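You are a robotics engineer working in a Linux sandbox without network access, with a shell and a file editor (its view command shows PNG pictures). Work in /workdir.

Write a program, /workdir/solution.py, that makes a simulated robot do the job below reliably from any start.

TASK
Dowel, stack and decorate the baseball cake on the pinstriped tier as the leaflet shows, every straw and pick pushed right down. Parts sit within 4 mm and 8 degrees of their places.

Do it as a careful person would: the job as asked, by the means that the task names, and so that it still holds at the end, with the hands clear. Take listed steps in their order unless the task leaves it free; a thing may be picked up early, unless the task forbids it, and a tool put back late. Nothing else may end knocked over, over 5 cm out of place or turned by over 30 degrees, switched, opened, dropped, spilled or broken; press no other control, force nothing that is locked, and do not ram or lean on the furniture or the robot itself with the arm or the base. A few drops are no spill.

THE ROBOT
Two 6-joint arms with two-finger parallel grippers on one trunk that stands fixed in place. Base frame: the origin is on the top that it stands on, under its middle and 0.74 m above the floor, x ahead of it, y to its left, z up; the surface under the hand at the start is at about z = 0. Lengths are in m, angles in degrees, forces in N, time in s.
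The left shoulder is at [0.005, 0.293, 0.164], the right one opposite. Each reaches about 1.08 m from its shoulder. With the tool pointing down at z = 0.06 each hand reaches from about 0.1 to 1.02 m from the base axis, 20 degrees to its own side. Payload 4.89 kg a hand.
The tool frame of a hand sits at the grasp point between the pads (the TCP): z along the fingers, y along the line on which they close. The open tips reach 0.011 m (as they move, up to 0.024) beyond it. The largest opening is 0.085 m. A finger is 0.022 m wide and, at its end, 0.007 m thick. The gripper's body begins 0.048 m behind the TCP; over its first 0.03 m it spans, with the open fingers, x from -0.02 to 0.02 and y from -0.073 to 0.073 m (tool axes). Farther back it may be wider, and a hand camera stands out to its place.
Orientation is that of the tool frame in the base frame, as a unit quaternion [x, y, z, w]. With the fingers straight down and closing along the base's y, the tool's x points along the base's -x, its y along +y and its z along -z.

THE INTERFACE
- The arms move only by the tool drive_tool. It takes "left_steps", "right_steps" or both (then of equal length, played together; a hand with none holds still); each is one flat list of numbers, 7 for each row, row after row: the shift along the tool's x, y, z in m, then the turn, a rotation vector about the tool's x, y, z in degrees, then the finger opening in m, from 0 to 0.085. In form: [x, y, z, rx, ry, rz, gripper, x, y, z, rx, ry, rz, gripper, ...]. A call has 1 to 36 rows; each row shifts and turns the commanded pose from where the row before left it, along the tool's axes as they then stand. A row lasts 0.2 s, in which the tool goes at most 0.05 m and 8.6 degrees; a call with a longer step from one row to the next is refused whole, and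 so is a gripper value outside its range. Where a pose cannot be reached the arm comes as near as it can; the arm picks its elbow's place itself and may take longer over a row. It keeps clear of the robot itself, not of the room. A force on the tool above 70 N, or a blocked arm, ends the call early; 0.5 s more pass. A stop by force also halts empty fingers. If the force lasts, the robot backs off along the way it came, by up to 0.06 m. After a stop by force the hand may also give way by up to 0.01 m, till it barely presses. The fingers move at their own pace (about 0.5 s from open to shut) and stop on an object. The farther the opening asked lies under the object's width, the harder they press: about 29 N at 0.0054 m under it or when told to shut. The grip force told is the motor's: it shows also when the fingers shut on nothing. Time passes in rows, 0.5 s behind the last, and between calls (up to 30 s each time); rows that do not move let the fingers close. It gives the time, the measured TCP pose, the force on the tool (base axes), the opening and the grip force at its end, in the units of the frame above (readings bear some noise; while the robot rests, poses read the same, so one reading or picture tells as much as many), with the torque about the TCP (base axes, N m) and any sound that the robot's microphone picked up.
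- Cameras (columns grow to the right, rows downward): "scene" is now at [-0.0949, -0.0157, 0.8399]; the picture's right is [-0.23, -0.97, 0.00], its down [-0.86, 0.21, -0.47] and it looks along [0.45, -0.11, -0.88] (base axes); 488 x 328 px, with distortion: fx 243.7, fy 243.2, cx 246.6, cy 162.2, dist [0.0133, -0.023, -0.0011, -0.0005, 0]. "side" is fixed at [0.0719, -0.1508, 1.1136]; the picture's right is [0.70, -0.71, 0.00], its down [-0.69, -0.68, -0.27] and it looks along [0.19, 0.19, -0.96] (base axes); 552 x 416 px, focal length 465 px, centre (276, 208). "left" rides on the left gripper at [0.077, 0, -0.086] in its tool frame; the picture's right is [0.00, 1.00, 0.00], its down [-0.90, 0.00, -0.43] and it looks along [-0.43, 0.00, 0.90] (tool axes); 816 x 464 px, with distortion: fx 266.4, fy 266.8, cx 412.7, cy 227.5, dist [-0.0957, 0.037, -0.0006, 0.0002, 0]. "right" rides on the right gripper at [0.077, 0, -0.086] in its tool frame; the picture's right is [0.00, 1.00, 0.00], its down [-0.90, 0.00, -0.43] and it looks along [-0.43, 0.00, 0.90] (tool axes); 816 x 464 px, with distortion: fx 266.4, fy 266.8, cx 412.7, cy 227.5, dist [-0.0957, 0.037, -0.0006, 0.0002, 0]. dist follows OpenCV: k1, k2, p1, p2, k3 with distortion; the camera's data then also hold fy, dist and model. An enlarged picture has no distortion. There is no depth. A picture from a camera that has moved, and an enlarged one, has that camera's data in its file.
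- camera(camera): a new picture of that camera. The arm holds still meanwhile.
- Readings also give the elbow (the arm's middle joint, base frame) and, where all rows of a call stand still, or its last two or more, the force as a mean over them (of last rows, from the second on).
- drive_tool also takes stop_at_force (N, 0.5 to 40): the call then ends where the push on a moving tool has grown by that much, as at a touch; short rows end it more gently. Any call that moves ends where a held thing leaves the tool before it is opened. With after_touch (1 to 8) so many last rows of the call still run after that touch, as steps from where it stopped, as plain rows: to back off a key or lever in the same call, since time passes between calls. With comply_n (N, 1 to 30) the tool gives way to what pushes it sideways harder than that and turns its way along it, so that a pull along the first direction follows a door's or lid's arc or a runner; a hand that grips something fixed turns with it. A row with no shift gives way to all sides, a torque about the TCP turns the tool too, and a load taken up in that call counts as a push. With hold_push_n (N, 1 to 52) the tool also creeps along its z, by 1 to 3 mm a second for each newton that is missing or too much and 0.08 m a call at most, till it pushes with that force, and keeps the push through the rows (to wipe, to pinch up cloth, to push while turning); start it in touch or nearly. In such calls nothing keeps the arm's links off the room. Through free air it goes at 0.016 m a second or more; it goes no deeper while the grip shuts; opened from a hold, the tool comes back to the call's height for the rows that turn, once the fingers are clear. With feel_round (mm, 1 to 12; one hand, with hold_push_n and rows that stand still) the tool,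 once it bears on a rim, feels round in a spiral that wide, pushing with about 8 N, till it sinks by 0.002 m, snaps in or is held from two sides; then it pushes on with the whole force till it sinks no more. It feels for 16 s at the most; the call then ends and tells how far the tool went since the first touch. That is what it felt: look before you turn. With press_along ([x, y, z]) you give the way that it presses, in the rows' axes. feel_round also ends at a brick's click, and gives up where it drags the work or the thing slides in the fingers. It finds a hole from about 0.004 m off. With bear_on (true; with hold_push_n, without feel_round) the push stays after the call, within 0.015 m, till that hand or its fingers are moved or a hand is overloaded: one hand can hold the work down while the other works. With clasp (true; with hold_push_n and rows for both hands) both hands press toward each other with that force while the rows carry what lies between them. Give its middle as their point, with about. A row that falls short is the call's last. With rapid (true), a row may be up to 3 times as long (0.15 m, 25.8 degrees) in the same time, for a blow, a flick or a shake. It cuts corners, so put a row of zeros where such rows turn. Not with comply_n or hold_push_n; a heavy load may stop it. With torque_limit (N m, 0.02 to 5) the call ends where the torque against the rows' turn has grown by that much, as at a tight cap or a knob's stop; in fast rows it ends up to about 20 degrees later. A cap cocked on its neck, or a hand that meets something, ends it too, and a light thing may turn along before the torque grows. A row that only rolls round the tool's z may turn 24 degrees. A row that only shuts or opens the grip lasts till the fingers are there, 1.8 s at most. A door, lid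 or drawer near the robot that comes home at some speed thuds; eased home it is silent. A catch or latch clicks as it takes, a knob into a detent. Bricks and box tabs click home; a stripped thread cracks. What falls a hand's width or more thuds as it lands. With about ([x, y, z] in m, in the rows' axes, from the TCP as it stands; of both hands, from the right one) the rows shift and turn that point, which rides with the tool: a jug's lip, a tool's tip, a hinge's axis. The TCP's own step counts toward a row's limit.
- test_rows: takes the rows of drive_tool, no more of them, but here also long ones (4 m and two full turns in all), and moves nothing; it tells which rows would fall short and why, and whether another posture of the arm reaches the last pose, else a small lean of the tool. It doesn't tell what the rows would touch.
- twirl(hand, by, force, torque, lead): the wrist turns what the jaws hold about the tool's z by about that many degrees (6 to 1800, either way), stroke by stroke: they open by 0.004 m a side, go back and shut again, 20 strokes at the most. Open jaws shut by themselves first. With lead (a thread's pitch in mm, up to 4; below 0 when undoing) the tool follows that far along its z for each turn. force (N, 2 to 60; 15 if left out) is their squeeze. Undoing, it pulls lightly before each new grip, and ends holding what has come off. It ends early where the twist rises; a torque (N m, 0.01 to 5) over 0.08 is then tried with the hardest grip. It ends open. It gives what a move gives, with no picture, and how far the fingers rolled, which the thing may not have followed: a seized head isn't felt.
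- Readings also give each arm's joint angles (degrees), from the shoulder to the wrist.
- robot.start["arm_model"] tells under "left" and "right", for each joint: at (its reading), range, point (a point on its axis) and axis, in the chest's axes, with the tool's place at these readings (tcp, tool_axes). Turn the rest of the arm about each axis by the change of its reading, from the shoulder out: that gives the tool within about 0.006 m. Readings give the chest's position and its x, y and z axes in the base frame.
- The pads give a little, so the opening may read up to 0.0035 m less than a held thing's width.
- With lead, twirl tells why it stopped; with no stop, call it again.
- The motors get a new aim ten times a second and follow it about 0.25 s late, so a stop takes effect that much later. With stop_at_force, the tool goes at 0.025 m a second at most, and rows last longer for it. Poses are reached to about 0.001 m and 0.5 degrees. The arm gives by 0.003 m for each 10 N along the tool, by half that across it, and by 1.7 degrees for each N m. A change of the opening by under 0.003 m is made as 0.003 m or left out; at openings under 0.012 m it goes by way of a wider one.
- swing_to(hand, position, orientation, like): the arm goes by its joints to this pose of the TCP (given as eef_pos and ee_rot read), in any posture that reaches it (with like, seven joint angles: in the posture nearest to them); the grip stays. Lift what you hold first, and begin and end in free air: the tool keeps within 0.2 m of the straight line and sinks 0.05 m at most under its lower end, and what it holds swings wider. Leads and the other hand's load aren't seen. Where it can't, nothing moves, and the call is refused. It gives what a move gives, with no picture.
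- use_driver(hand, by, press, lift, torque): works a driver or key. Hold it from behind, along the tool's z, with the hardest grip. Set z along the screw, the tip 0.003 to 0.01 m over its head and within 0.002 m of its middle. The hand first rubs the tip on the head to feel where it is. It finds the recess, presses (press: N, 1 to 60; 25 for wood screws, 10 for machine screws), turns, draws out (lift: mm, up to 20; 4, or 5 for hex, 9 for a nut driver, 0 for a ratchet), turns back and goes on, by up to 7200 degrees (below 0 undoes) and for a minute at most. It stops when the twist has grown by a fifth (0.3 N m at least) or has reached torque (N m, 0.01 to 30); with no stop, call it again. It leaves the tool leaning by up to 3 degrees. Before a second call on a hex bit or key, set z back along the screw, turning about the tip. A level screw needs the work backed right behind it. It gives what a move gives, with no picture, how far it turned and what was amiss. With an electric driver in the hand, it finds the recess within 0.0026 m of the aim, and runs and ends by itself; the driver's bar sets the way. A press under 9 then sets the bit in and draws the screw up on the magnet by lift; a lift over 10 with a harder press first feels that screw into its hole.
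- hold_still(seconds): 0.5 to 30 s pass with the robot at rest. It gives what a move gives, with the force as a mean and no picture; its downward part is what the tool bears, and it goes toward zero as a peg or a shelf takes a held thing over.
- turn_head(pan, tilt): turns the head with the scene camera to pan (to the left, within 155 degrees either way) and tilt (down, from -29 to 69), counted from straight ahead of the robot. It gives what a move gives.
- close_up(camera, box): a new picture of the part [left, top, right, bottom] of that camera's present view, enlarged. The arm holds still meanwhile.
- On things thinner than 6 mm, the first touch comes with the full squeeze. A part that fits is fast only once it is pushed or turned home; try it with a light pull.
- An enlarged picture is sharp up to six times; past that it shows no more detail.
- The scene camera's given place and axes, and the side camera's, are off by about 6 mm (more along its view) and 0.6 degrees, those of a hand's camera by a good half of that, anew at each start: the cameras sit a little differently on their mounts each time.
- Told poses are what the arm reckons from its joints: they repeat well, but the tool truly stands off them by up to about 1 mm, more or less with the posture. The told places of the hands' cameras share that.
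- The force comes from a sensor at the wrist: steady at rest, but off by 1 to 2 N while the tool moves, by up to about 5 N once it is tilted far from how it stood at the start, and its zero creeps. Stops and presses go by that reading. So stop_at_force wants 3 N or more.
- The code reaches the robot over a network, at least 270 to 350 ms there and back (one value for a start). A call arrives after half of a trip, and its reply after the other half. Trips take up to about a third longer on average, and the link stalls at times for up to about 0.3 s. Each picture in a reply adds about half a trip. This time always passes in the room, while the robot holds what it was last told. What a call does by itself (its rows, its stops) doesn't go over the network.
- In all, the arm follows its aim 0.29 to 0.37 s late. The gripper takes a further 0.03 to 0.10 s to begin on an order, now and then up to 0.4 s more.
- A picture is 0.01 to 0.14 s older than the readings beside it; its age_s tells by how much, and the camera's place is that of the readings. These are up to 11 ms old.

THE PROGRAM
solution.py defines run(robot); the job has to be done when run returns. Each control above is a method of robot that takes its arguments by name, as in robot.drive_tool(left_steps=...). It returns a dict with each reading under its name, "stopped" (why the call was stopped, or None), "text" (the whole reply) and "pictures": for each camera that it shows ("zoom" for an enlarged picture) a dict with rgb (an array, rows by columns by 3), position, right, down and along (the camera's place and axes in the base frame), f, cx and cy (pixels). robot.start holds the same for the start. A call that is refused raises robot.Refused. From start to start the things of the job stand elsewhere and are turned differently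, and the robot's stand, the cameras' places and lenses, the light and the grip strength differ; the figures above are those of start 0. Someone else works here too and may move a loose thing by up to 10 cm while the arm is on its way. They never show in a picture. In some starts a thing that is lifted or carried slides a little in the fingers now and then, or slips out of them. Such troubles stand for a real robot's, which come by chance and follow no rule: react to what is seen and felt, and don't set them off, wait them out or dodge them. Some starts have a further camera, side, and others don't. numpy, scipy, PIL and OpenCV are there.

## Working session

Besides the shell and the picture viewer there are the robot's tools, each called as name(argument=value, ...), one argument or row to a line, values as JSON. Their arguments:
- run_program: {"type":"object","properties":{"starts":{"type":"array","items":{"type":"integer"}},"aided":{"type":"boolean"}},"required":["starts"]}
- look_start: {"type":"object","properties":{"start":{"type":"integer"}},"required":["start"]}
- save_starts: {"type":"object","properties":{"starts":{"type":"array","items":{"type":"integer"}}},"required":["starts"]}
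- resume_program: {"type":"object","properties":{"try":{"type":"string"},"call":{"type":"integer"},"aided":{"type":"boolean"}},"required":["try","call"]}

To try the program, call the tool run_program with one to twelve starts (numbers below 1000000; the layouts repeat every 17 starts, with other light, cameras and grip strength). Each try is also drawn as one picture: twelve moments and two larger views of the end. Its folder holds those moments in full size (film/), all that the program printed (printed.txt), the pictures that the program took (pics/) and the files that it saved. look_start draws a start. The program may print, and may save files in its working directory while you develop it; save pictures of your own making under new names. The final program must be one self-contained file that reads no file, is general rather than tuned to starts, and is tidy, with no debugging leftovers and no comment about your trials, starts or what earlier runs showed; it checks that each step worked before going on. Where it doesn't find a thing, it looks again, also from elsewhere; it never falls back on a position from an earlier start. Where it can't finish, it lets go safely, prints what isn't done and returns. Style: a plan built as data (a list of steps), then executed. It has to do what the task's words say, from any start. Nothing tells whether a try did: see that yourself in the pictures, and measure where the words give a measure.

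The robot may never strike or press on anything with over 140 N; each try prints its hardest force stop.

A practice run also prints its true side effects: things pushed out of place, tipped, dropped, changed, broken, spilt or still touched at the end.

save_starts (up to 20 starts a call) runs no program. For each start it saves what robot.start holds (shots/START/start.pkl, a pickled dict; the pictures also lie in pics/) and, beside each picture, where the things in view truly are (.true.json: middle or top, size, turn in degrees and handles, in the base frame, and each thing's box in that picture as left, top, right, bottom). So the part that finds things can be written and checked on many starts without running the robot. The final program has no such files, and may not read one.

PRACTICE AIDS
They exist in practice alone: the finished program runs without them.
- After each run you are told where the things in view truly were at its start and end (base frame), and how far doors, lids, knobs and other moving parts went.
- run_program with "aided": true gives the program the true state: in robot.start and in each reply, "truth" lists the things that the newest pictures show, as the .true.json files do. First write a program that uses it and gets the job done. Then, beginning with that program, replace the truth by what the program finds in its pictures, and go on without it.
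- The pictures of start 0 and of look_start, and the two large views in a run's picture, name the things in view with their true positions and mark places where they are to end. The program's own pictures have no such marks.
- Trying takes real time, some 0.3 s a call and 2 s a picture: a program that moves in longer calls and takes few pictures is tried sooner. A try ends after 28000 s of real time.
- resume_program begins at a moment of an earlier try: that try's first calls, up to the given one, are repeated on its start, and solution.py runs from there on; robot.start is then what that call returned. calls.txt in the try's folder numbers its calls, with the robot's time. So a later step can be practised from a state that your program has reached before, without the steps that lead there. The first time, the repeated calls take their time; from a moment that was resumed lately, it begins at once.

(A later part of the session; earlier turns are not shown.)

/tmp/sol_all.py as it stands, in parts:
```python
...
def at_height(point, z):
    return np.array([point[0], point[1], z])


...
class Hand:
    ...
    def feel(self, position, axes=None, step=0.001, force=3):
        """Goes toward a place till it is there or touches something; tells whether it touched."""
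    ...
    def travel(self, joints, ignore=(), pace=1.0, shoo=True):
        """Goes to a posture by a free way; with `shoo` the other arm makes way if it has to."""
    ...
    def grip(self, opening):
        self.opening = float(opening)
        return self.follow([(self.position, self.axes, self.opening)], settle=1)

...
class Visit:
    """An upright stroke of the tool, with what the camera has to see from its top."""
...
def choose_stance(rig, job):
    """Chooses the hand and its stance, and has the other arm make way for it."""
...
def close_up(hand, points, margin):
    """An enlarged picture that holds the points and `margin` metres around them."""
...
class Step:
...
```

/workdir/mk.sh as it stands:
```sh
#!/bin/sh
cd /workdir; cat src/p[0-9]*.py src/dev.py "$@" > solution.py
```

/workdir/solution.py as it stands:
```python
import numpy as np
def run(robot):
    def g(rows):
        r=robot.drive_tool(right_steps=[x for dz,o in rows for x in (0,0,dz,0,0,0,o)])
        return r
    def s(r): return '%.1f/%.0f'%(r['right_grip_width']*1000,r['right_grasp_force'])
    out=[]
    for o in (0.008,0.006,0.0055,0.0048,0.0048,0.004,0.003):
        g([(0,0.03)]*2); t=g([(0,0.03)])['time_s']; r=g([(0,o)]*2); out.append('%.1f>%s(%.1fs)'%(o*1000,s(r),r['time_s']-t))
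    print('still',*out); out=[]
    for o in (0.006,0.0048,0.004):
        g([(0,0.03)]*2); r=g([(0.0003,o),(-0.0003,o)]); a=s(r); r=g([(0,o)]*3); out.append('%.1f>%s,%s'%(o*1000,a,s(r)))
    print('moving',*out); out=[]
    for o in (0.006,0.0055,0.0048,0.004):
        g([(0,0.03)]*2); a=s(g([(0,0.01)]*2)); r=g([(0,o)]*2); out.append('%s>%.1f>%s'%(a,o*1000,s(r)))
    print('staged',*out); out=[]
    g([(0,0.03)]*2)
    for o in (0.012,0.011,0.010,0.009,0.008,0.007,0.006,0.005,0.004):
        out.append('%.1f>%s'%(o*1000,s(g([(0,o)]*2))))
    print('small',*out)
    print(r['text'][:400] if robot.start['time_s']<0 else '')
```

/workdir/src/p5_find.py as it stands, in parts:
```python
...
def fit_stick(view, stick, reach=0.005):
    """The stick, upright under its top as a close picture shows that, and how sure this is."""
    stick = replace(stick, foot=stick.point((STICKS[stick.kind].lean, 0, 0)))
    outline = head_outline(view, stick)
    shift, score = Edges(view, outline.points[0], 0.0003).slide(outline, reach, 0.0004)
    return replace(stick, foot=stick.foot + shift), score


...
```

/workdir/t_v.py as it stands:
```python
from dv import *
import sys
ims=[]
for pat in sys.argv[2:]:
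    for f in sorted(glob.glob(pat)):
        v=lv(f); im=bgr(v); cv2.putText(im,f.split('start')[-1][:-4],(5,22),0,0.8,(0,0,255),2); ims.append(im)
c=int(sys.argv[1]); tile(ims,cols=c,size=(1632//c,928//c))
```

run_program(
  starts=[42,43,50,52],
  aided=true,
)

```text
start 42: the program ran to its end; ended at 80 s after 52 calls; force stops 0; side effects: none; picture: runs/042_start42/film.png
truly, at the start (base frame, m): pinstriped tier middle [0.369, -0.425, 0.054], turned -89.0 degrees; grass tier middle [0.428, -0.161, 0.031], turned -80.0 degrees; baseball tier middle [0.439, -0.676, 0.039], turned 46.0 degrees; long dowel straw middle [0.264, -0.253, 0.067], turned 94.0 degrees; long dowel straw middle [0.304, -0.158, 0.067], turned 94.0 degrees; long dowel straw middle [0.307, -0.204, 0.067], turned 94.0 degrees; long dowel straw middle [0.31, -0.25, 0.067], turned 94.0 degrees; short dowel straw middle [0.255, -0.116, 0.049], turned 94.0 degrees; short dowel straw middle [0.258, -0.161, 0.049], turned 94.0 degrees; short dowel straw middle [0.261, -0.207, 0.049], turned 94.0 degrees; centre rod middle [0.3, -0.112, 0.099], turned 94.0 degrees; bat candle middle [0.172, -0.625, 0.063], turned 98.0 degrees; bat candle middle [0.178, -0.671, 0.063], turned 98.0 degrees; bat candle middle [0.184, -0.717, 0.063], turned 98.0 degrees; bat candle middle [0.19, -0.762, 0.063], turned 98.0 degrees; bat candle middle [0.223, -0.665, 0.063], turned 98.0 degrees
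truly, at the end (base frame, m): pinstriped tier middle [0.369, -0.425, 0.054], turned -89.0 degrees; grass tier middle [0.428, -0.161, 0.031], turned -80.0 degrees; baseball tier middle [0.439, -0.676, 0.039], turned 46.0 degrees; long dowel straw middle [0.264, -0.253, 0.067], turned 94.0 degrees; long dowel straw middle [0.304, -0.158, 0.067], turned 94.0 degrees; long dowel straw middle [0.307, -0.204, 0.067], turned 94.0 degrees; long dowel straw middle [0.31, -0.25, 0.067], turned 94.0 degrees; short dowel straw middle [0.255, -0.116, 0.049], turned 94.0 degrees; short dowel straw middle [0.258, -0.161, 0.049], turned 94.0 degrees; short dowel straw middle [0.261, -0.207, 0.049], turned 94.0 degrees; centre rod middle [0.3, -0.112, 0.099], turned 94.0 degrees; bat candle middle [0.172, -0.625, 0.063], turned 98.0 degrees; bat candle middle [0.178, -0.671, 0.063], turned 98.0 degrees; bat candle middle [0.184, -0.717, 0.063], turned 98.0 degrees; bat candle middle [0.19, -0.762, 0.063], turned 98.0 degrees; bat candle middle [0.223, -0.665, 0.063], turned 98.0 degrees
still 8.0>8.0/0(1.5s) 6.0>5.5/0(1.5s) 5.5>5.5/0(1.6s) 4.8>5.3/0(1.6s) 4.8>3.9/0(1.5s) 4.0>4.4/0(1.6s) 3.0>2.8/0(1.6s)
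moving 6.0>5.5/0,5.5/0 4.8>5.3/0,5.3/0 4.0>3.9/0,3.9/0
staged 9.9/0>6.0>6.9/0 9.2/0>5.5>5.5/0 9.7/0>4.8>5.5/0 9.2/0>4.0>3.2/0
small 12.0>12.0/0 11.0>11.3/0 10.0>10.3/0 9.0>10.3/0 8.0>8.5/0 7.0>8.5/0 6.0>5.5/0 5.0>5.5/0 4.0>5.5/0

start 43: the program ran to its end; ended at 84 s after 52 calls; force stops 0; side effects: none; picture: runs/042_start43/film.png
truly, at the start (base frame, m): pinstriped tier middle [0.389, -0.124, 0.054], turned -90.0 degrees; grass tier middle [0.433, 0.146, 0.031], turned -93.0 degrees; baseball tier middle [0.566, -0.334, 0.039], turned -18.0 degrees; long dowel straw middle [0.197, 0.059, 0.067], turned 107.0 degrees; long dowel straw middle [0.214, 0.16, 0.067], turned 107.0 degrees; long dowel straw middle [0.227, 0.116, 0.067], turned 107.0 degrees; long dowel straw middle [0.241, 0.072, 0.067], turned 107.0 degrees; short dowel straw middle [0.157, 0.191, 0.049], turned 107.0 degrees; centre rod middle [0.201, 0.204, 0.099], turned 107.0 degrees; bat candle middle [0.289, -0.353, 0.063], turned 84.0 degrees; bat candle middle [0.284, -0.399, 0.063], turned 84.0 degrees; bat candle middle [0.279, -0.445, 0.063], turned 84.0 degrees; bat candle middle [0.274, -0.49, 0.063], turned 84.0 degrees; bat candle middle [0.33, -0.404, 0.063], turned 84.0 degrees; pennant middle [0.338, -0.33, 0.072], turned 84.0 degrees; pennant middle [0.317, -0.523, 0.072], turned -96.0 degrees
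truly, at the end (base frame, m): pinstriped tier middle [0.389, -0.124, 0.054], turned -90.0 degrees; grass tier middle [0.433, 0.146, 0.031], turned -93.0 degrees; baseball tier middle [0.566, -0.334, 0.039], turned -18.0 degrees; long dowel straw middle [0.197, 0.059, 0.067], turned 107.0 degrees; long dowel straw middle [0.214, 0.16, 0.067], turned 107.0 degrees; long dowel straw middle [0.227, 0.116, 0.067], turned 107.0 degrees; long dowel straw middle [0.241, 0.072, 0.067], turned 107.0 degrees; short dowel straw middle [0.157, 0.191, 0.049], turned 107.0 degrees; centre rod middle [0.201, 0.204, 0.099], turned 107.0 degrees; bat candle middle [0.289, -0.353, 0.063], turned 84.0 degrees; bat candle middle [0.284, -0.399, 0.063], turned 84.0 degrees; bat candle middle [0.279, -0.445, 0.063], turned 84.0 degrees; bat candle middle [0.274, -0.49, 0.063], turned 84.0 degrees; bat candle middle [0.33, -0.404, 0.063], turned 84.0 degrees; pennant middle [0.338, -0.33, 0.072], turned 84.0 degrees; pennant middle [0.317, -0.523, 0.072], turned -96.0 degrees
still 8.0>7.9/0(1.6s) 6.0>5.6/0(1.7s) 5.5>5.6/0(1.6s) 4.8>5.2/0(1.6s) 4.8>4.3/0(1.6s) 4.0>2.9/0(1.6s) 3.0>2.0/0(1.6s)
moving 6.0>5.9/0,5.9/0 4.8>4.3/0,4.3/0 4.0>4.9/0,4.9/0
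staged 9.5/0>6.0>5.6/0 9.5/0>5.5>5.2/0 10.1/0>4.8>4.3/0 10.4/0>4.0>2.9/0
small 12.0>12.1/0 11.0>10.8/0 10.0>10.1/0 9.0>10.1/0 8.0>7.9/0 7.0>7.9/0 6.0>6.5/0 5.0>6.5/0 4.0>3.2/0

start 50: the program ran to its end; ended at 81 s after 52 calls; force stops 0; side effects: none; picture: runs/042_start50/film.png
truly, at the start (base frame, m): pinstriped tier middle [0.34, -0.032, 0.054], turned -90.0 degrees; grass tier middle [0.435, 0.193, 0.031], turned -85.0 degrees; baseball tier middle [0.588, -0.235, 0.039], turned -64.0 degrees; long dowel straw middle [0.182, 0.147, 0.067], turned 86.0 degrees; long dowel straw middle [0.234, 0.235, 0.067], turned 86.0 degrees; long dowel straw middle [0.231, 0.189, 0.067], turned 86.0 degrees; long dowel straw middle [0.228, 0.143, 0.067], turned 86.0 degrees; short dowel straw middle [0.192, 0.284, 0.049], turned 86.0 degrees; short dowel straw middle [0.189, 0.238, 0.049], turned 86.0 degrees; short dowel straw middle [0.185, 0.192, 0.049], turned 86.0 degrees; centre rod middle [0.238, 0.281, 0.099], turned 86.0 degrees; bat candle middle [0.214, -0.277, 0.063], turned 116.0 degrees; bat candle middle [0.235, -0.318, 0.063], turned 116.0 degrees; bat candle middle [0.255, -0.359, 0.063], turned 116.0 degrees; bat candle middle [0.276, -0.4, 0.063], turned 116.0 degrees; bat candle middle [0.276, -0.297, 0.063], turned 116.0 degrees
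truly, at the end (base frame, m): pinstriped tier middle [0.34, -0.032, 0.054], turned -90.0 degrees; grass tier middle [0.435, 0.193, 0.031], turned -85.0 degrees; baseball tier middle [0.588, -0.235, 0.039], turned -64.0 degrees; long dowel straw middle [0.182, 0.147, 0.067], turned 86.0 degrees; long dowel straw middle [0.234, 0.235, 0.067], turned 86.0 degrees; long dowel straw middle [0.231, 0.189, 0.067], turned 86.0 degrees; long dowel straw middle [0.228, 0.143, 0.067], turned 86.0 degrees; short dowel straw middle [0.192, 0.284, 0.049], turned 86.0 degrees; short dowel straw middle [0.189, 0.238, 0.049], turned 86.0 degrees; short dowel straw middle [0.185, 0.192, 0.049], turned 86.0 degrees; centre rod middle [0.238, 0.281, 0.099], turned 86.0 degrees; bat candle middle [0.214, -0.277, 0.063], turned 116.0 degrees; bat candle middle [0.235, -0.318, 0.063], turned 116.0 degrees; bat candle middle [0.255, -0.359, 0.063], turned 116.0 degrees; bat candle middle [0.276, -0.4, 0.063], turned 116.0 degrees; bat candle middle [0.276, -0.297, 0.063], turned 116.0 degrees
still 8.0>8.0/0(1.6s) 6.0>5.6/0(1.6s) 5.5>5.6/0(1.6s) 4.8>4.8/0(1.6s) 4.8>4.0/0(1.5s) 4.0>4.0/0(1.6s) 3.0>2.0/0(1.5s)
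moving 6.0>6.4/0,6.4/0 4.8>4.4/0,4.4/0 4.0>3.2/0,3.2/0
staged 10.4/0>6.0>6.4/0 9.2/0>5.5>4.4/0 9.2/0>4.8>4.4/0 10.4/0>4.0>2.8/0
small 12.0>12.0/0 11.0>10.8/0 10.0>10.0/0 9.0>10.0/0 8.0>8.0/0 7.0>8.0/0 6.0>6.4/0 5.0>6.4/0 4.0>4.4/0

start 52: the program ran to its end; ended at 81 s after 52 calls; force stops 0; side effects: none; picture: runs/042_start52/film.png
truly, at the start (base frame, m): pinstriped tier middle [0.329, -0.012, 0.054], turned -91.0 degrees; grass tier middle [0.416, 0.222, 0.031], turned -84.0 degrees; baseball tier middle [0.577, -0.231, 0.039], turned -160.0 degrees; long dowel straw middle [0.234, 0.173, 0.067], turned 93.0 degrees; long dowel straw middle [0.276, 0.267, 0.067], turned 93.0 degrees; long dowel straw middle [0.278, 0.221, 0.067], turned 93.0 degrees; long dowel straw middle [0.28, 0.175, 0.067], turned 93.0 degrees; short dowel straw middle [0.228, 0.311, 0.049], turned 93.0 degrees; short dowel straw middle [0.23, 0.265, 0.049], turned 93.0 degrees; short dowel straw middle [0.232, 0.219, 0.049], turned 93.0 degrees; centre rod middle [0.274, 0.313, 0.099], turned 93.0 degrees; bat candle middle [0.266, -0.213, 0.063], turned 61.0 degrees; bat candle middle [0.244, -0.253, 0.063], turned 61.0 degrees; bat candle middle [0.221, -0.294, 0.063], turned 61.0 degrees; bat candle middle [0.199, -0.334, 0.063], turned 61.0 degrees; bat candle middle [0.284, -0.275, 0.063], turned 61.0 degrees
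truly, at the end (base frame, m): pinstriped tier middle [0.329, -0.012, 0.054], turned -91.0 degrees; grass tier middle [0.416, 0.222, 0.031], turned -84.0 degrees; baseball tier middle [0.577, -0.231, 0.039], turned -160.0 degrees; long dowel straw middle [0.234, 0.173, 0.067], turned 93.0 degrees; long dowel straw middle [0.276, 0.267, 0.067], turned 93.0 degrees; long dowel straw middle [0.278, 0.221, 0.067], turned 93.0 degrees; long dowel straw middle [0.28, 0.175, 0.067], turned 93.0 degrees; short dowel straw middle [0.228, 0.311, 0.049], turned 93.0 degrees; short dowel straw middle [0.23, 0.265, 0.049], turned 93.0 degrees; short dowel straw middle [0.232, 0.219, 0.049], turned 93.0 degrees; centre rod middle [0.274, 0.313, 0.099], turned 93.0 degrees; bat candle middle [0.266, -0.213, 0.063], turned 61.0 degrees; bat candle middle [0.244, -0.253, 0.063], turned 61.0 degrees; bat candle middle [0.221, -0.294, 0.063], turned 61.0 degrees; bat candle middle [0.199, -0.334, 0.063], turned 61.0 degrees; bat candle middle [0.284, -0.275, 0.063], turned 61.0 degrees
still 8.0>7.6/0(1.6s) 6.0>5.8/0(1.5s) 5.5>5.0/0(1.6s) 4.8>4.3/0(1.6s) 4.8>5.0/0(1.6s) 4.0>4.3/0(1.6s) 3.0>3.2/0(1.6s)
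moving 6.0>6.8/0,6.8/0 4.8>5.0/0,5.0/0 4.0>4.7/0,4.7/0
staged 9.7/0>6.0>5.8/0 9.4/0>5.5>5.8/0 10.4/0>4.8>4.7/0 10.1/0>4.0>4.0/0
small 12.0>11.9/0 11.0>11.9/0 10.0>10.1/0 9.0>10.1/0 8.0>7.9/0 7.0>7.9/0 6.0>6.5/0 5.0>6.5/0 4.0>4.0/0
```

```bash
cd /workdir; cat > /tmp/e.py <<'E'
def _grips(rig):
    for kind, series in (('candle', [(0.03, 0.008)]), ('red pennant', None), ('yellow pennant', None)):
        stick = rig.all(kind)[0]; k = STICKS[kind]
        pick = Visit(stick.foot + k.grip * UP, 0.05, STICK_OPENING, [stick.top - 0.003 * UP], [stick])
        job = Job(pick, pick, stick.yaw + 180 + FLAG_PLAY, [0], yaw_costs=abs(FLAG_PLAY) / 2)
        if kind == 'candle': job = Job(pick, pick)
        stance = choose_stance(rig, job); hand = stance.hand; hand.opening = STICK_OPENING
        hand.travel(stance.picking[-1])
        seen, score = fit_stick(close_up(hand, [stick.top, stick.top - 0.03 * UP], 0.035), stick)
        spot, above = seen.foot + k.grip * UP, hand.position[2]
        hand.go(at_height(spot, above - 0.008), stance.pick_axes); hand.feel(spot, stance.pick_axes, step=0.005, force=5)
        wide = 0.03 if kind != 'yellow pennant' else 0.012
        out = []
        for o in [0.008] if series else [0.0064] * 3 + [0.006] * 6 + [0.0056] * 8 + [0.0052] * 6 + [0.0048] * 5:
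            hand.grip(wide); hand.grip(o)
            if o * 1000 not in out: out.append(o * 1000)
            out.append('%.1f/%.0f' % (hand.width * 1000, hand.squeeze))
        print(kind[:3], *[x if isinstance(x, str) else '|%.1f:' % x for x in out])
        hand.grip(0.03); hand.go(at_height(hand.position, above))
PLAN[3:] = [Step('x', _grips, attempts=1)]
E
./mk.sh /tmp/e.py; python3 -c "import solution"
```

```text
(no output)
```

run_program(
  starts=[42,50,52],
  aided=true,
)

```text
start 42: the program ran to its end; ended at 321 s after 162 calls; force stops 0; side effects: none; picture: runs/043_start42/film.png
truly, at the start (base frame, m): pinstriped tier middle [0.369, -0.425, 0.054], turned -89.0 degrees; grass tier middle [0.428, -0.161, 0.031], turned -80.0 degrees; baseball tier middle [0.439, -0.676, 0.039], turned 46.0 degrees; long dowel straw middle [0.264, -0.253, 0.067], turned 94.0 degrees; long dowel straw middle [0.304, -0.158, 0.067], turned 94.0 degrees; long dowel straw middle [0.307, -0.204, 0.067], turned 94.0 degrees; long dowel straw middle [0.31, -0.25, 0.067], turned 94.0 degrees; short dowel straw middle [0.255, -0.116, 0.049], turned 94.0 degrees; short dowel straw middle [0.258, -0.161, 0.049], turned 94.0 degrees; short dowel straw middle [0.261, -0.207, 0.049], turned 94.0 degrees; centre rod middle [0.3, -0.112, 0.099], turned 94.0 degrees; bat candle middle [0.172, -0.625, 0.063], turned 98.0 degrees; bat candle middle [0.178, -0.671, 0.063], turned 98.0 degrees; bat candle middle [0.184, -0.717, 0.063], turned 98.0 degrees; bat candle middle [0.19, -0.762, 0.063], turned 98.0 degrees; bat candle middle [0.223, -0.665, 0.063], turned 98.0 degrees
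truly, at the end (base frame, m): pinstriped tier middle [0.369, -0.425, 0.054], turned -89.0 degrees; grass tier middle [0.428, -0.161, 0.031], turned -80.0 degrees; baseball tier middle [0.439, -0.676, 0.039], turned 46.0 degrees; long dowel straw middle [0.264, -0.253, 0.067], turned 94.0 degrees; long dowel straw middle [0.304, -0.158, 0.067], turned 94.0 degrees; long dowel straw middle [0.307, -0.204, 0.067], turned 94.0 degrees; long dowel straw middle [0.31, -0.25, 0.067], turned 94.0 degrees; short dowel straw middle [0.255, -0.116, 0.049], turned 94.0 degrees; short dowel straw middle [0.258, -0.161, 0.049], turned 94.0 degrees; short dowel straw middle [0.261, -0.207, 0.049], turned 94.0 degrees; centre rod middle [0.3, -0.112, 0.099], turned 94.0 degrees; bat candle middle [0.172, -0.625, 0.063], turned 98.0 degrees; bat candle middle [0.178, -0.671, 0.063], turned 98.0 degrees; bat candle middle [0.184, -0.717, 0.063], turned 98.0 degrees; bat candle middle [0.19, -0.762, 0.063], turned 98.0 degrees; bat candle middle [0.223, -0.665, 0.063], turned 98.0 degrees
can |8.0: 12.9/20
red |6.4: 7.1/0 6.4/0 7.1/0 |6.0: 6.4/0 6.4/0 6.0/1 6.0/0 6.0/0 6.0/0 |5.6: 6.0/0 6.0/0 6.4/0 5.5/3 6.0/0 6.0/0 6.0/0 6.0/0 |5.2: 5.5/4 6.0/0 6.0/0 6.0/0 6.0/0 5.5/5 |4.8: 5.5/6 5.5/6 5.5/5 5.5/5 5.5/6
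yel |6.4: 6.0/0 6.0/0 6.0/0 |6.0: 6.0/0 6.4/0 6.9/0 6.0/1 6.0/0 6.0/0 |5.6: 6.0/0 6.0/0 6.4/0 5.5/2 6.0/0 6.0/0 6.0/0 6.0/0 |5.2: 5.5/4 6.0/0 6.0/0 6.0/0 5.5/5 6.0/0 |4.8: 5.5/5 5.5/6 5.5/6 5.5/6 5.5/6
done

start 50: the program ran to its end; ended at 329 s after 165 calls; force stops 0; side effects: none; picture: runs/043_start50/film.png
truly, at the start (base frame, m): pinstriped tier middle [0.34, -0.032, 0.054], turned -90.0 degrees; grass tier middle [0.435, 0.193, 0.031], turned -85.0 degrees; baseball tier middle [0.588, -0.235, 0.039], turned -64.0 degrees; long dowel straw middle [0.182, 0.147, 0.067], turned 86.0 degrees; long dowel straw middle [0.234, 0.235, 0.067], turned 86.0 degrees; long dowel straw middle [0.231, 0.189, 0.067], turned 86.0 degrees; long dowel straw middle [0.228, 0.143, 0.067], turned 86.0 degrees; short dowel straw middle [0.192, 0.284, 0.049], turned 86.0 degrees; short dowel straw middle [0.189, 0.238, 0.049], turned 86.0 degrees; short dowel straw middle [0.185, 0.192, 0.049], turned 86.0 degrees; centre rod middle [0.238, 0.281, 0.099], turned 86.0 degrees; bat candle middle [0.214, -0.277, 0.063], turned 116.0 degrees; bat candle middle [0.235, -0.318, 0.063], turned 116.0 degrees; bat candle middle [0.255, -0.359, 0.063], turned 116.0 degrees; bat candle middle [0.276, -0.4, 0.063], turned 116.0 degrees; bat candle middle [0.276, -0.297, 0.063], turned 116.0 degrees
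truly, at the end (base frame, m): pinstriped tier middle [0.34, -0.032, 0.054], turned -90.0 degrees; grass tier middle [0.435, 0.193, 0.031], turned -85.0 degrees; baseball tier middle [0.588, -0.235, 0.039], turned -64.0 degrees; long dowel straw middle [0.182, 0.147, 0.067], turned 86.0 degrees; long dowel straw middle [0.234, 0.235, 0.067], turned 86.0 degrees; long dowel straw middle [0.231, 0.189, 0.067], turned 86.0 degrees; long dowel straw middle [0.228, 0.143, 0.067], turned 86.0 degrees; short dowel straw middle [0.192, 0.284, 0.049], turned 86.0 degrees; short dowel straw middle [0.189, 0.238, 0.049], turned 86.0 degrees; short dowel straw middle [0.185, 0.192, 0.049], turned 86.0 degrees; centre rod middle [0.238, 0.281, 0.099], turned 86.0 degrees; bat candle middle [0.214, -0.277, 0.063], turned 117.0 degrees; bat candle middle [0.235, -0.318, 0.063], turned 117.0 degrees; bat candle middle [0.255, -0.359, 0.063], turned 117.0 degrees; bat candle middle [0.276, -0.4, 0.063], turned 117.0 degrees; bat candle middle [0.276, -0.297, 0.063], turned 117.0 degrees
can |8.0: 12.8/21
red |6.4: 7.2/0 6.4/0 7.2/0 |6.0: 6.4/0 6.8/0 6.0/1 6.0/0 6.0/0 6.0/0 |5.6: 6.4/0 5.6/3 6.0/0 6.0/0 6.0/0 6.4/0 5.6/4 6.0/0 |5.2: 6.0/0 6.0/0 5.6/4 6.0/0 6.0/0 6.0/0 |4.8: 5.6/4 5.6/6 5.6/6 5.6/6 5.6/6
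yel |6.4: 6.0/1 6.0/1 6.4/0 |6.0: 6.8/0 6.0/2 6.0/1 6.4/1 6.4/0 6.0/3 |5.6: 6.0/1 6.0/0 6.4/0 6.0/3 6.0/0 6.0/0 6.4/0 5.6/4 |5.2: 6.0/1 6.0/0 5.6/6 6.0/0 6.0/0 6.0/0 |4.8: 5.6/5 5.6/6 5.6/6 5.6/6 5.6/6
done

start 52: the program ran to its end; ended at 318 s after 163 calls; force stops 0; side effects: none; picture: runs/043_start52/film.png
truly, at the start (base frame, m): pinstriped tier middle [0.329, -0.012, 0.054], turned -91.0 degrees; grass tier middle [0.416, 0.222, 0.031], turned -84.0 degrees; baseball tier middle [0.577, -0.231, 0.039], turned -160.0 degrees; long dowel straw middle [0.234, 0.173, 0.067], turned 93.0 degrees; long dowel straw middle [0.276, 0.267, 0.067], turned 93.0 degrees; long dowel straw middle [0.278, 0.221, 0.067], turned 93.0 degrees; long dowel straw middle [0.28, 0.175, 0.067], turned 93.0 degrees; short dowel straw middle [0.228, 0.311, 0.049], turned 93.0 degrees; short dowel straw middle [0.23, 0.265, 0.049], turned 93.0 degrees; short dowel straw middle [0.232, 0.219, 0.049], turned 93.0 degrees; centre rod middle [0.274, 0.313, 0.099], turned 93.0 degrees; bat candle middle [0.266, -0.213, 0.063], turned 61.0 degrees; bat candle middle [0.244, -0.253, 0.063], turned 61.0 degrees; bat candle middle [0.221, -0.294, 0.063], turned 61.0 degrees; bat candle middle [0.199, -0.334, 0.063], turned 61.0 degrees; bat candle middle [0.284, -0.275, 0.063], turned 61.0 degrees
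truly, at the end (base frame, m): pinstriped tier middle [0.329, -0.012, 0.054], turned -91.0 degrees; grass tier middle [0.416, 0.222, 0.031], turned -84.0 degrees; baseball tier middle [0.577, -0.231, 0.039], turned -160.0 degrees; long dowel straw middle [0.234, 0.173, 0.067], turned 93.0 degrees; long dowel straw middle [0.276, 0.267, 0.067], turned 93.0 degrees; long dowel straw middle [0.278, 0.221, 0.067], turned 93.0 degrees; long dowel straw middle [0.28, 0.175, 0.067], turned 93.0 degrees; short dowel straw middle [0.228, 0.311, 0.049], turned 93.0 degrees; short dowel straw middle [0.23, 0.265, 0.049], turned 93.0 degrees; short dowel straw middle [0.232, 0.219, 0.049], turned 93.0 degrees; centre rod middle [0.274, 0.313, 0.099], turned 93.0 degrees; bat candle middle [0.266, -0.213, 0.063], turned 61.0 degrees; bat candle middle [0.244, -0.253, 0.063], turned 61.0 degrees; bat candle middle [0.221, -0.294, 0.063], turned 61.0 degrees; bat candle middle [0.199, -0.334, 0.063], turned 61.0 degrees; bat candle middle [0.284, -0.275, 0.063], turned 61.0 degrees
can |8.0: 13.0/23
red |6.4: 6.5/0 6.8/0 6.1/1 |6.0: 6.1/0 6.1/0 6.1/0 6.5/0 6.8/0 6.1/1 |5.6: 6.1/1 6.1/0 6.1/0 6.5/0 5.8/4 6.1/0 6.1/0 6.1/0 |5.2: 5.8/5 5.8/0 5.8/0 5.0/0 4.7/0 5.0/0 |4.8: 4.7/0 5.8/0 5.0/0 4.7/0 3.6/4
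yel |6.4: 6.1/0 6.1/0 6.1/0 |6.0: 6.5/0 6.5/0 6.1/2 6.1/0 6.1/0 6.1/0 |5.6: 6.5/0 5.8/4 6.1/0 6.1/0 6.1/0 6.5/0 5.8/3 6.1/0 |5.2: 6.1/0 5.8/5 6.1/0 6.1/0 5.8/6 6.1/0 |4.8: 5.8/6 5.8/6 5.8/7 5.8/6 5.8/7
done
```

```bash
cd /workdir; for s in 36 42 43 44 47 49 50 51 52 54; do echo -n "$s: "; sed -n '/== red pennant/,/== star/p' runs/041_start$s/log.txt | grep "stance\|pre\|grip\| tip" | cut -c6- | sed 's/pennant//; s/False//' | head -8 | tr '\n' '|' | cut -c1-230; echo; done; cat t_pre.py
```

```text
36: stance right 0.8 0|pre red  0.72 1.0 [-0.8  4.3]|grip  0.0057 3.8|tip 1.03 [0.8 0.9] 0.6|stance right 1.1 8|pre yellow  0.76 1.0 [ 1.3 -3.8]|grip  0.0057 4.3|tip 1.08 [ 1.  -0.1] -0.2|

42: stance right 12.3 16|pre red  0.53 1.0 [-1.4  4.7]|grip  0.0039 30.1|tip 0.78 [1.4 1.3] 0.4|stance right 13.0 16|pre yellow  0.7 1.0 [ 1.  -3.6]|grip  0.0055 5.6|tip 1.28 [-1.2  0.2] 1.0|

43: stance right 0.6 0|pre red  0.68 1.0 [-0.4  4.3]|grip  0.0056 4.9|tip 1.0 [0.7 1.2] 0.2|stance right 0.4 0|pre yellow  0.66 1.0 [-2.7 -4.5]|grip  0.0056 4.9|tip 0.71 [-1.8 -1.8] -0.6|

44: stance right 0.5 0|pre red  0.72 1.0 [2.1 3.6]|grip  0.0036 29.6|tip 0.45 [ 1.9 -1.7] -0.9|tip 0.57 [-1.2 -0.2] 1.3|stance right 0.4 0|pre yellow  0.76 1.0 [-1.2 -3.8]|grip  0.0056 5.6|

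47: stance right 0.7 0|pre red  0.72 1.0 [-1.1  4.8]|grip  0.0048 18.3|tip 0.94 [ 1.  -1.1] -1.0|stance right 0.4 0|pre yellow  0.76 1.0 [ 0.6 -4.2]|grip  0.0056 3.4|grip  0.0056 3.3|

49: stance right 0.6 0|pre red  0.67 1.0 [1.5 3.8]|grip  0.0048 19.7|tip 0.92 [0.7 0.7] 0.1|stance right 3.6 24|pre yellow  0.59 0.88 [-2.  -5.2]|grip  0.0054 3.9|tip 0.67 [ 2. -0.] 0.1|

50: stance right 0.8 0|pre red  0.65 1.0 [1.  5.3]|grip  0.0032 29.8|tip 0.49 [ 0.1 -3.8] -1.2|tip 0.22 [-3.2 -4.4] -1.3|tip -0.01 [-5.4 -0.4] 3.1|tip 0.27 [ 3.6 -0.7] 3.0|tip 0.29 [ 4.6 -1. ] 2.7|

51: stance right 0.7 0|pre red  0.7 1.0 [-1.6  2.4]|grip  0.0039 21.7|tip 0.6 [-1.4 -1.4] -1.0|stance right 0.6 0|pre yellow  0.62 1.0 [ 2.4 -5.4]|grip  0.0055 4.0|tip 0.61 [2.4 0. ] 1.1|

52: stance right 0.0 0|pre red  0.7 1.0 [1.  6.6]|grip  0.0032 33.4|stance right 0.0 0|pre red  0.31 1.0 [-1.2  5.8]|grip  0.0032 3.5|stance right 0.0 0|pre red  0.28 0.04 [0.5 7.4]|

54: stance right 1.4 8|pre red  0.74 0.88 [-0.6  4.9]|grip  0.0043 24.9|tip 0.72 [0.6 0.8] 0.4|stance right 0.4 0|pre yellow  0.63 1.0 [ 1.6 -4. ]|grip  0.0056 4.4|tip 1.14 [0.6 0.5] 0.6|

from dv import *
import sys
ims=[]
for f in [f for pat in sys.argv[1:] for f in sorted(glob.glob(pat))]:
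    v=lv(f); im=bgr(v); st=S.Thing(v.extra['kind'],v.extra['stick'],v.extra['yaw'])
    seen,c=S.fit_stick(v,st)
    px=v.project(st.top); R=int(0.022/v.pixel_size(st.top)); N=116
    M=np.float32([[N/R,0,N-px[0]*N/R],[0,N/R,N*1.2-px[1]*N/R]])
    im=cv2.warpAffine(im,M,(2*N,2*N))
    for p in v.project(S.head_outline(v,seen).points)[::2]: cv2.circle(im,tuple(int(round(x)) for x in M@np.r_[p,1]),1,(0,0,255),-1)
    n=f.split('start')[-1]; cv2.putText(im,'%s %.2f %.2f %s'%(n[:n.index('_')],c,S.likeness([v],seen),((seen.foot-st.foot)[:2]*1000).round(1)),(2,12),0,0.42,(255,0,0),1); ims.append(im)
print(len(ims)); tile(ims,cols=7,size=(232,232))
```

```bash
cd /workdir; python3 t_v.py 4 runs/041_start36/*pre_red* runs/041_start42/*pre_red* runs/041_start50/*pre_red* "$(ls runs/041_start52/*pre_red* | head -1)" runs/041_start36/*pre_yel* runs/041_start42/*pre_yel* runs/041_start50/*pre_yel* "$(ls runs/041_start52/*pre_red* | sed -n 2p)" "$(ls runs/041_start36/*aim_red* | head -1)" "$(ls runs/041_start42/*aim_red* | head -1)" "$(ls runs/041_start50/*aim_red* | head -1)" "$(ls runs/041_start44/*aim_red* | head -1)"
```

```text
(no output)
```

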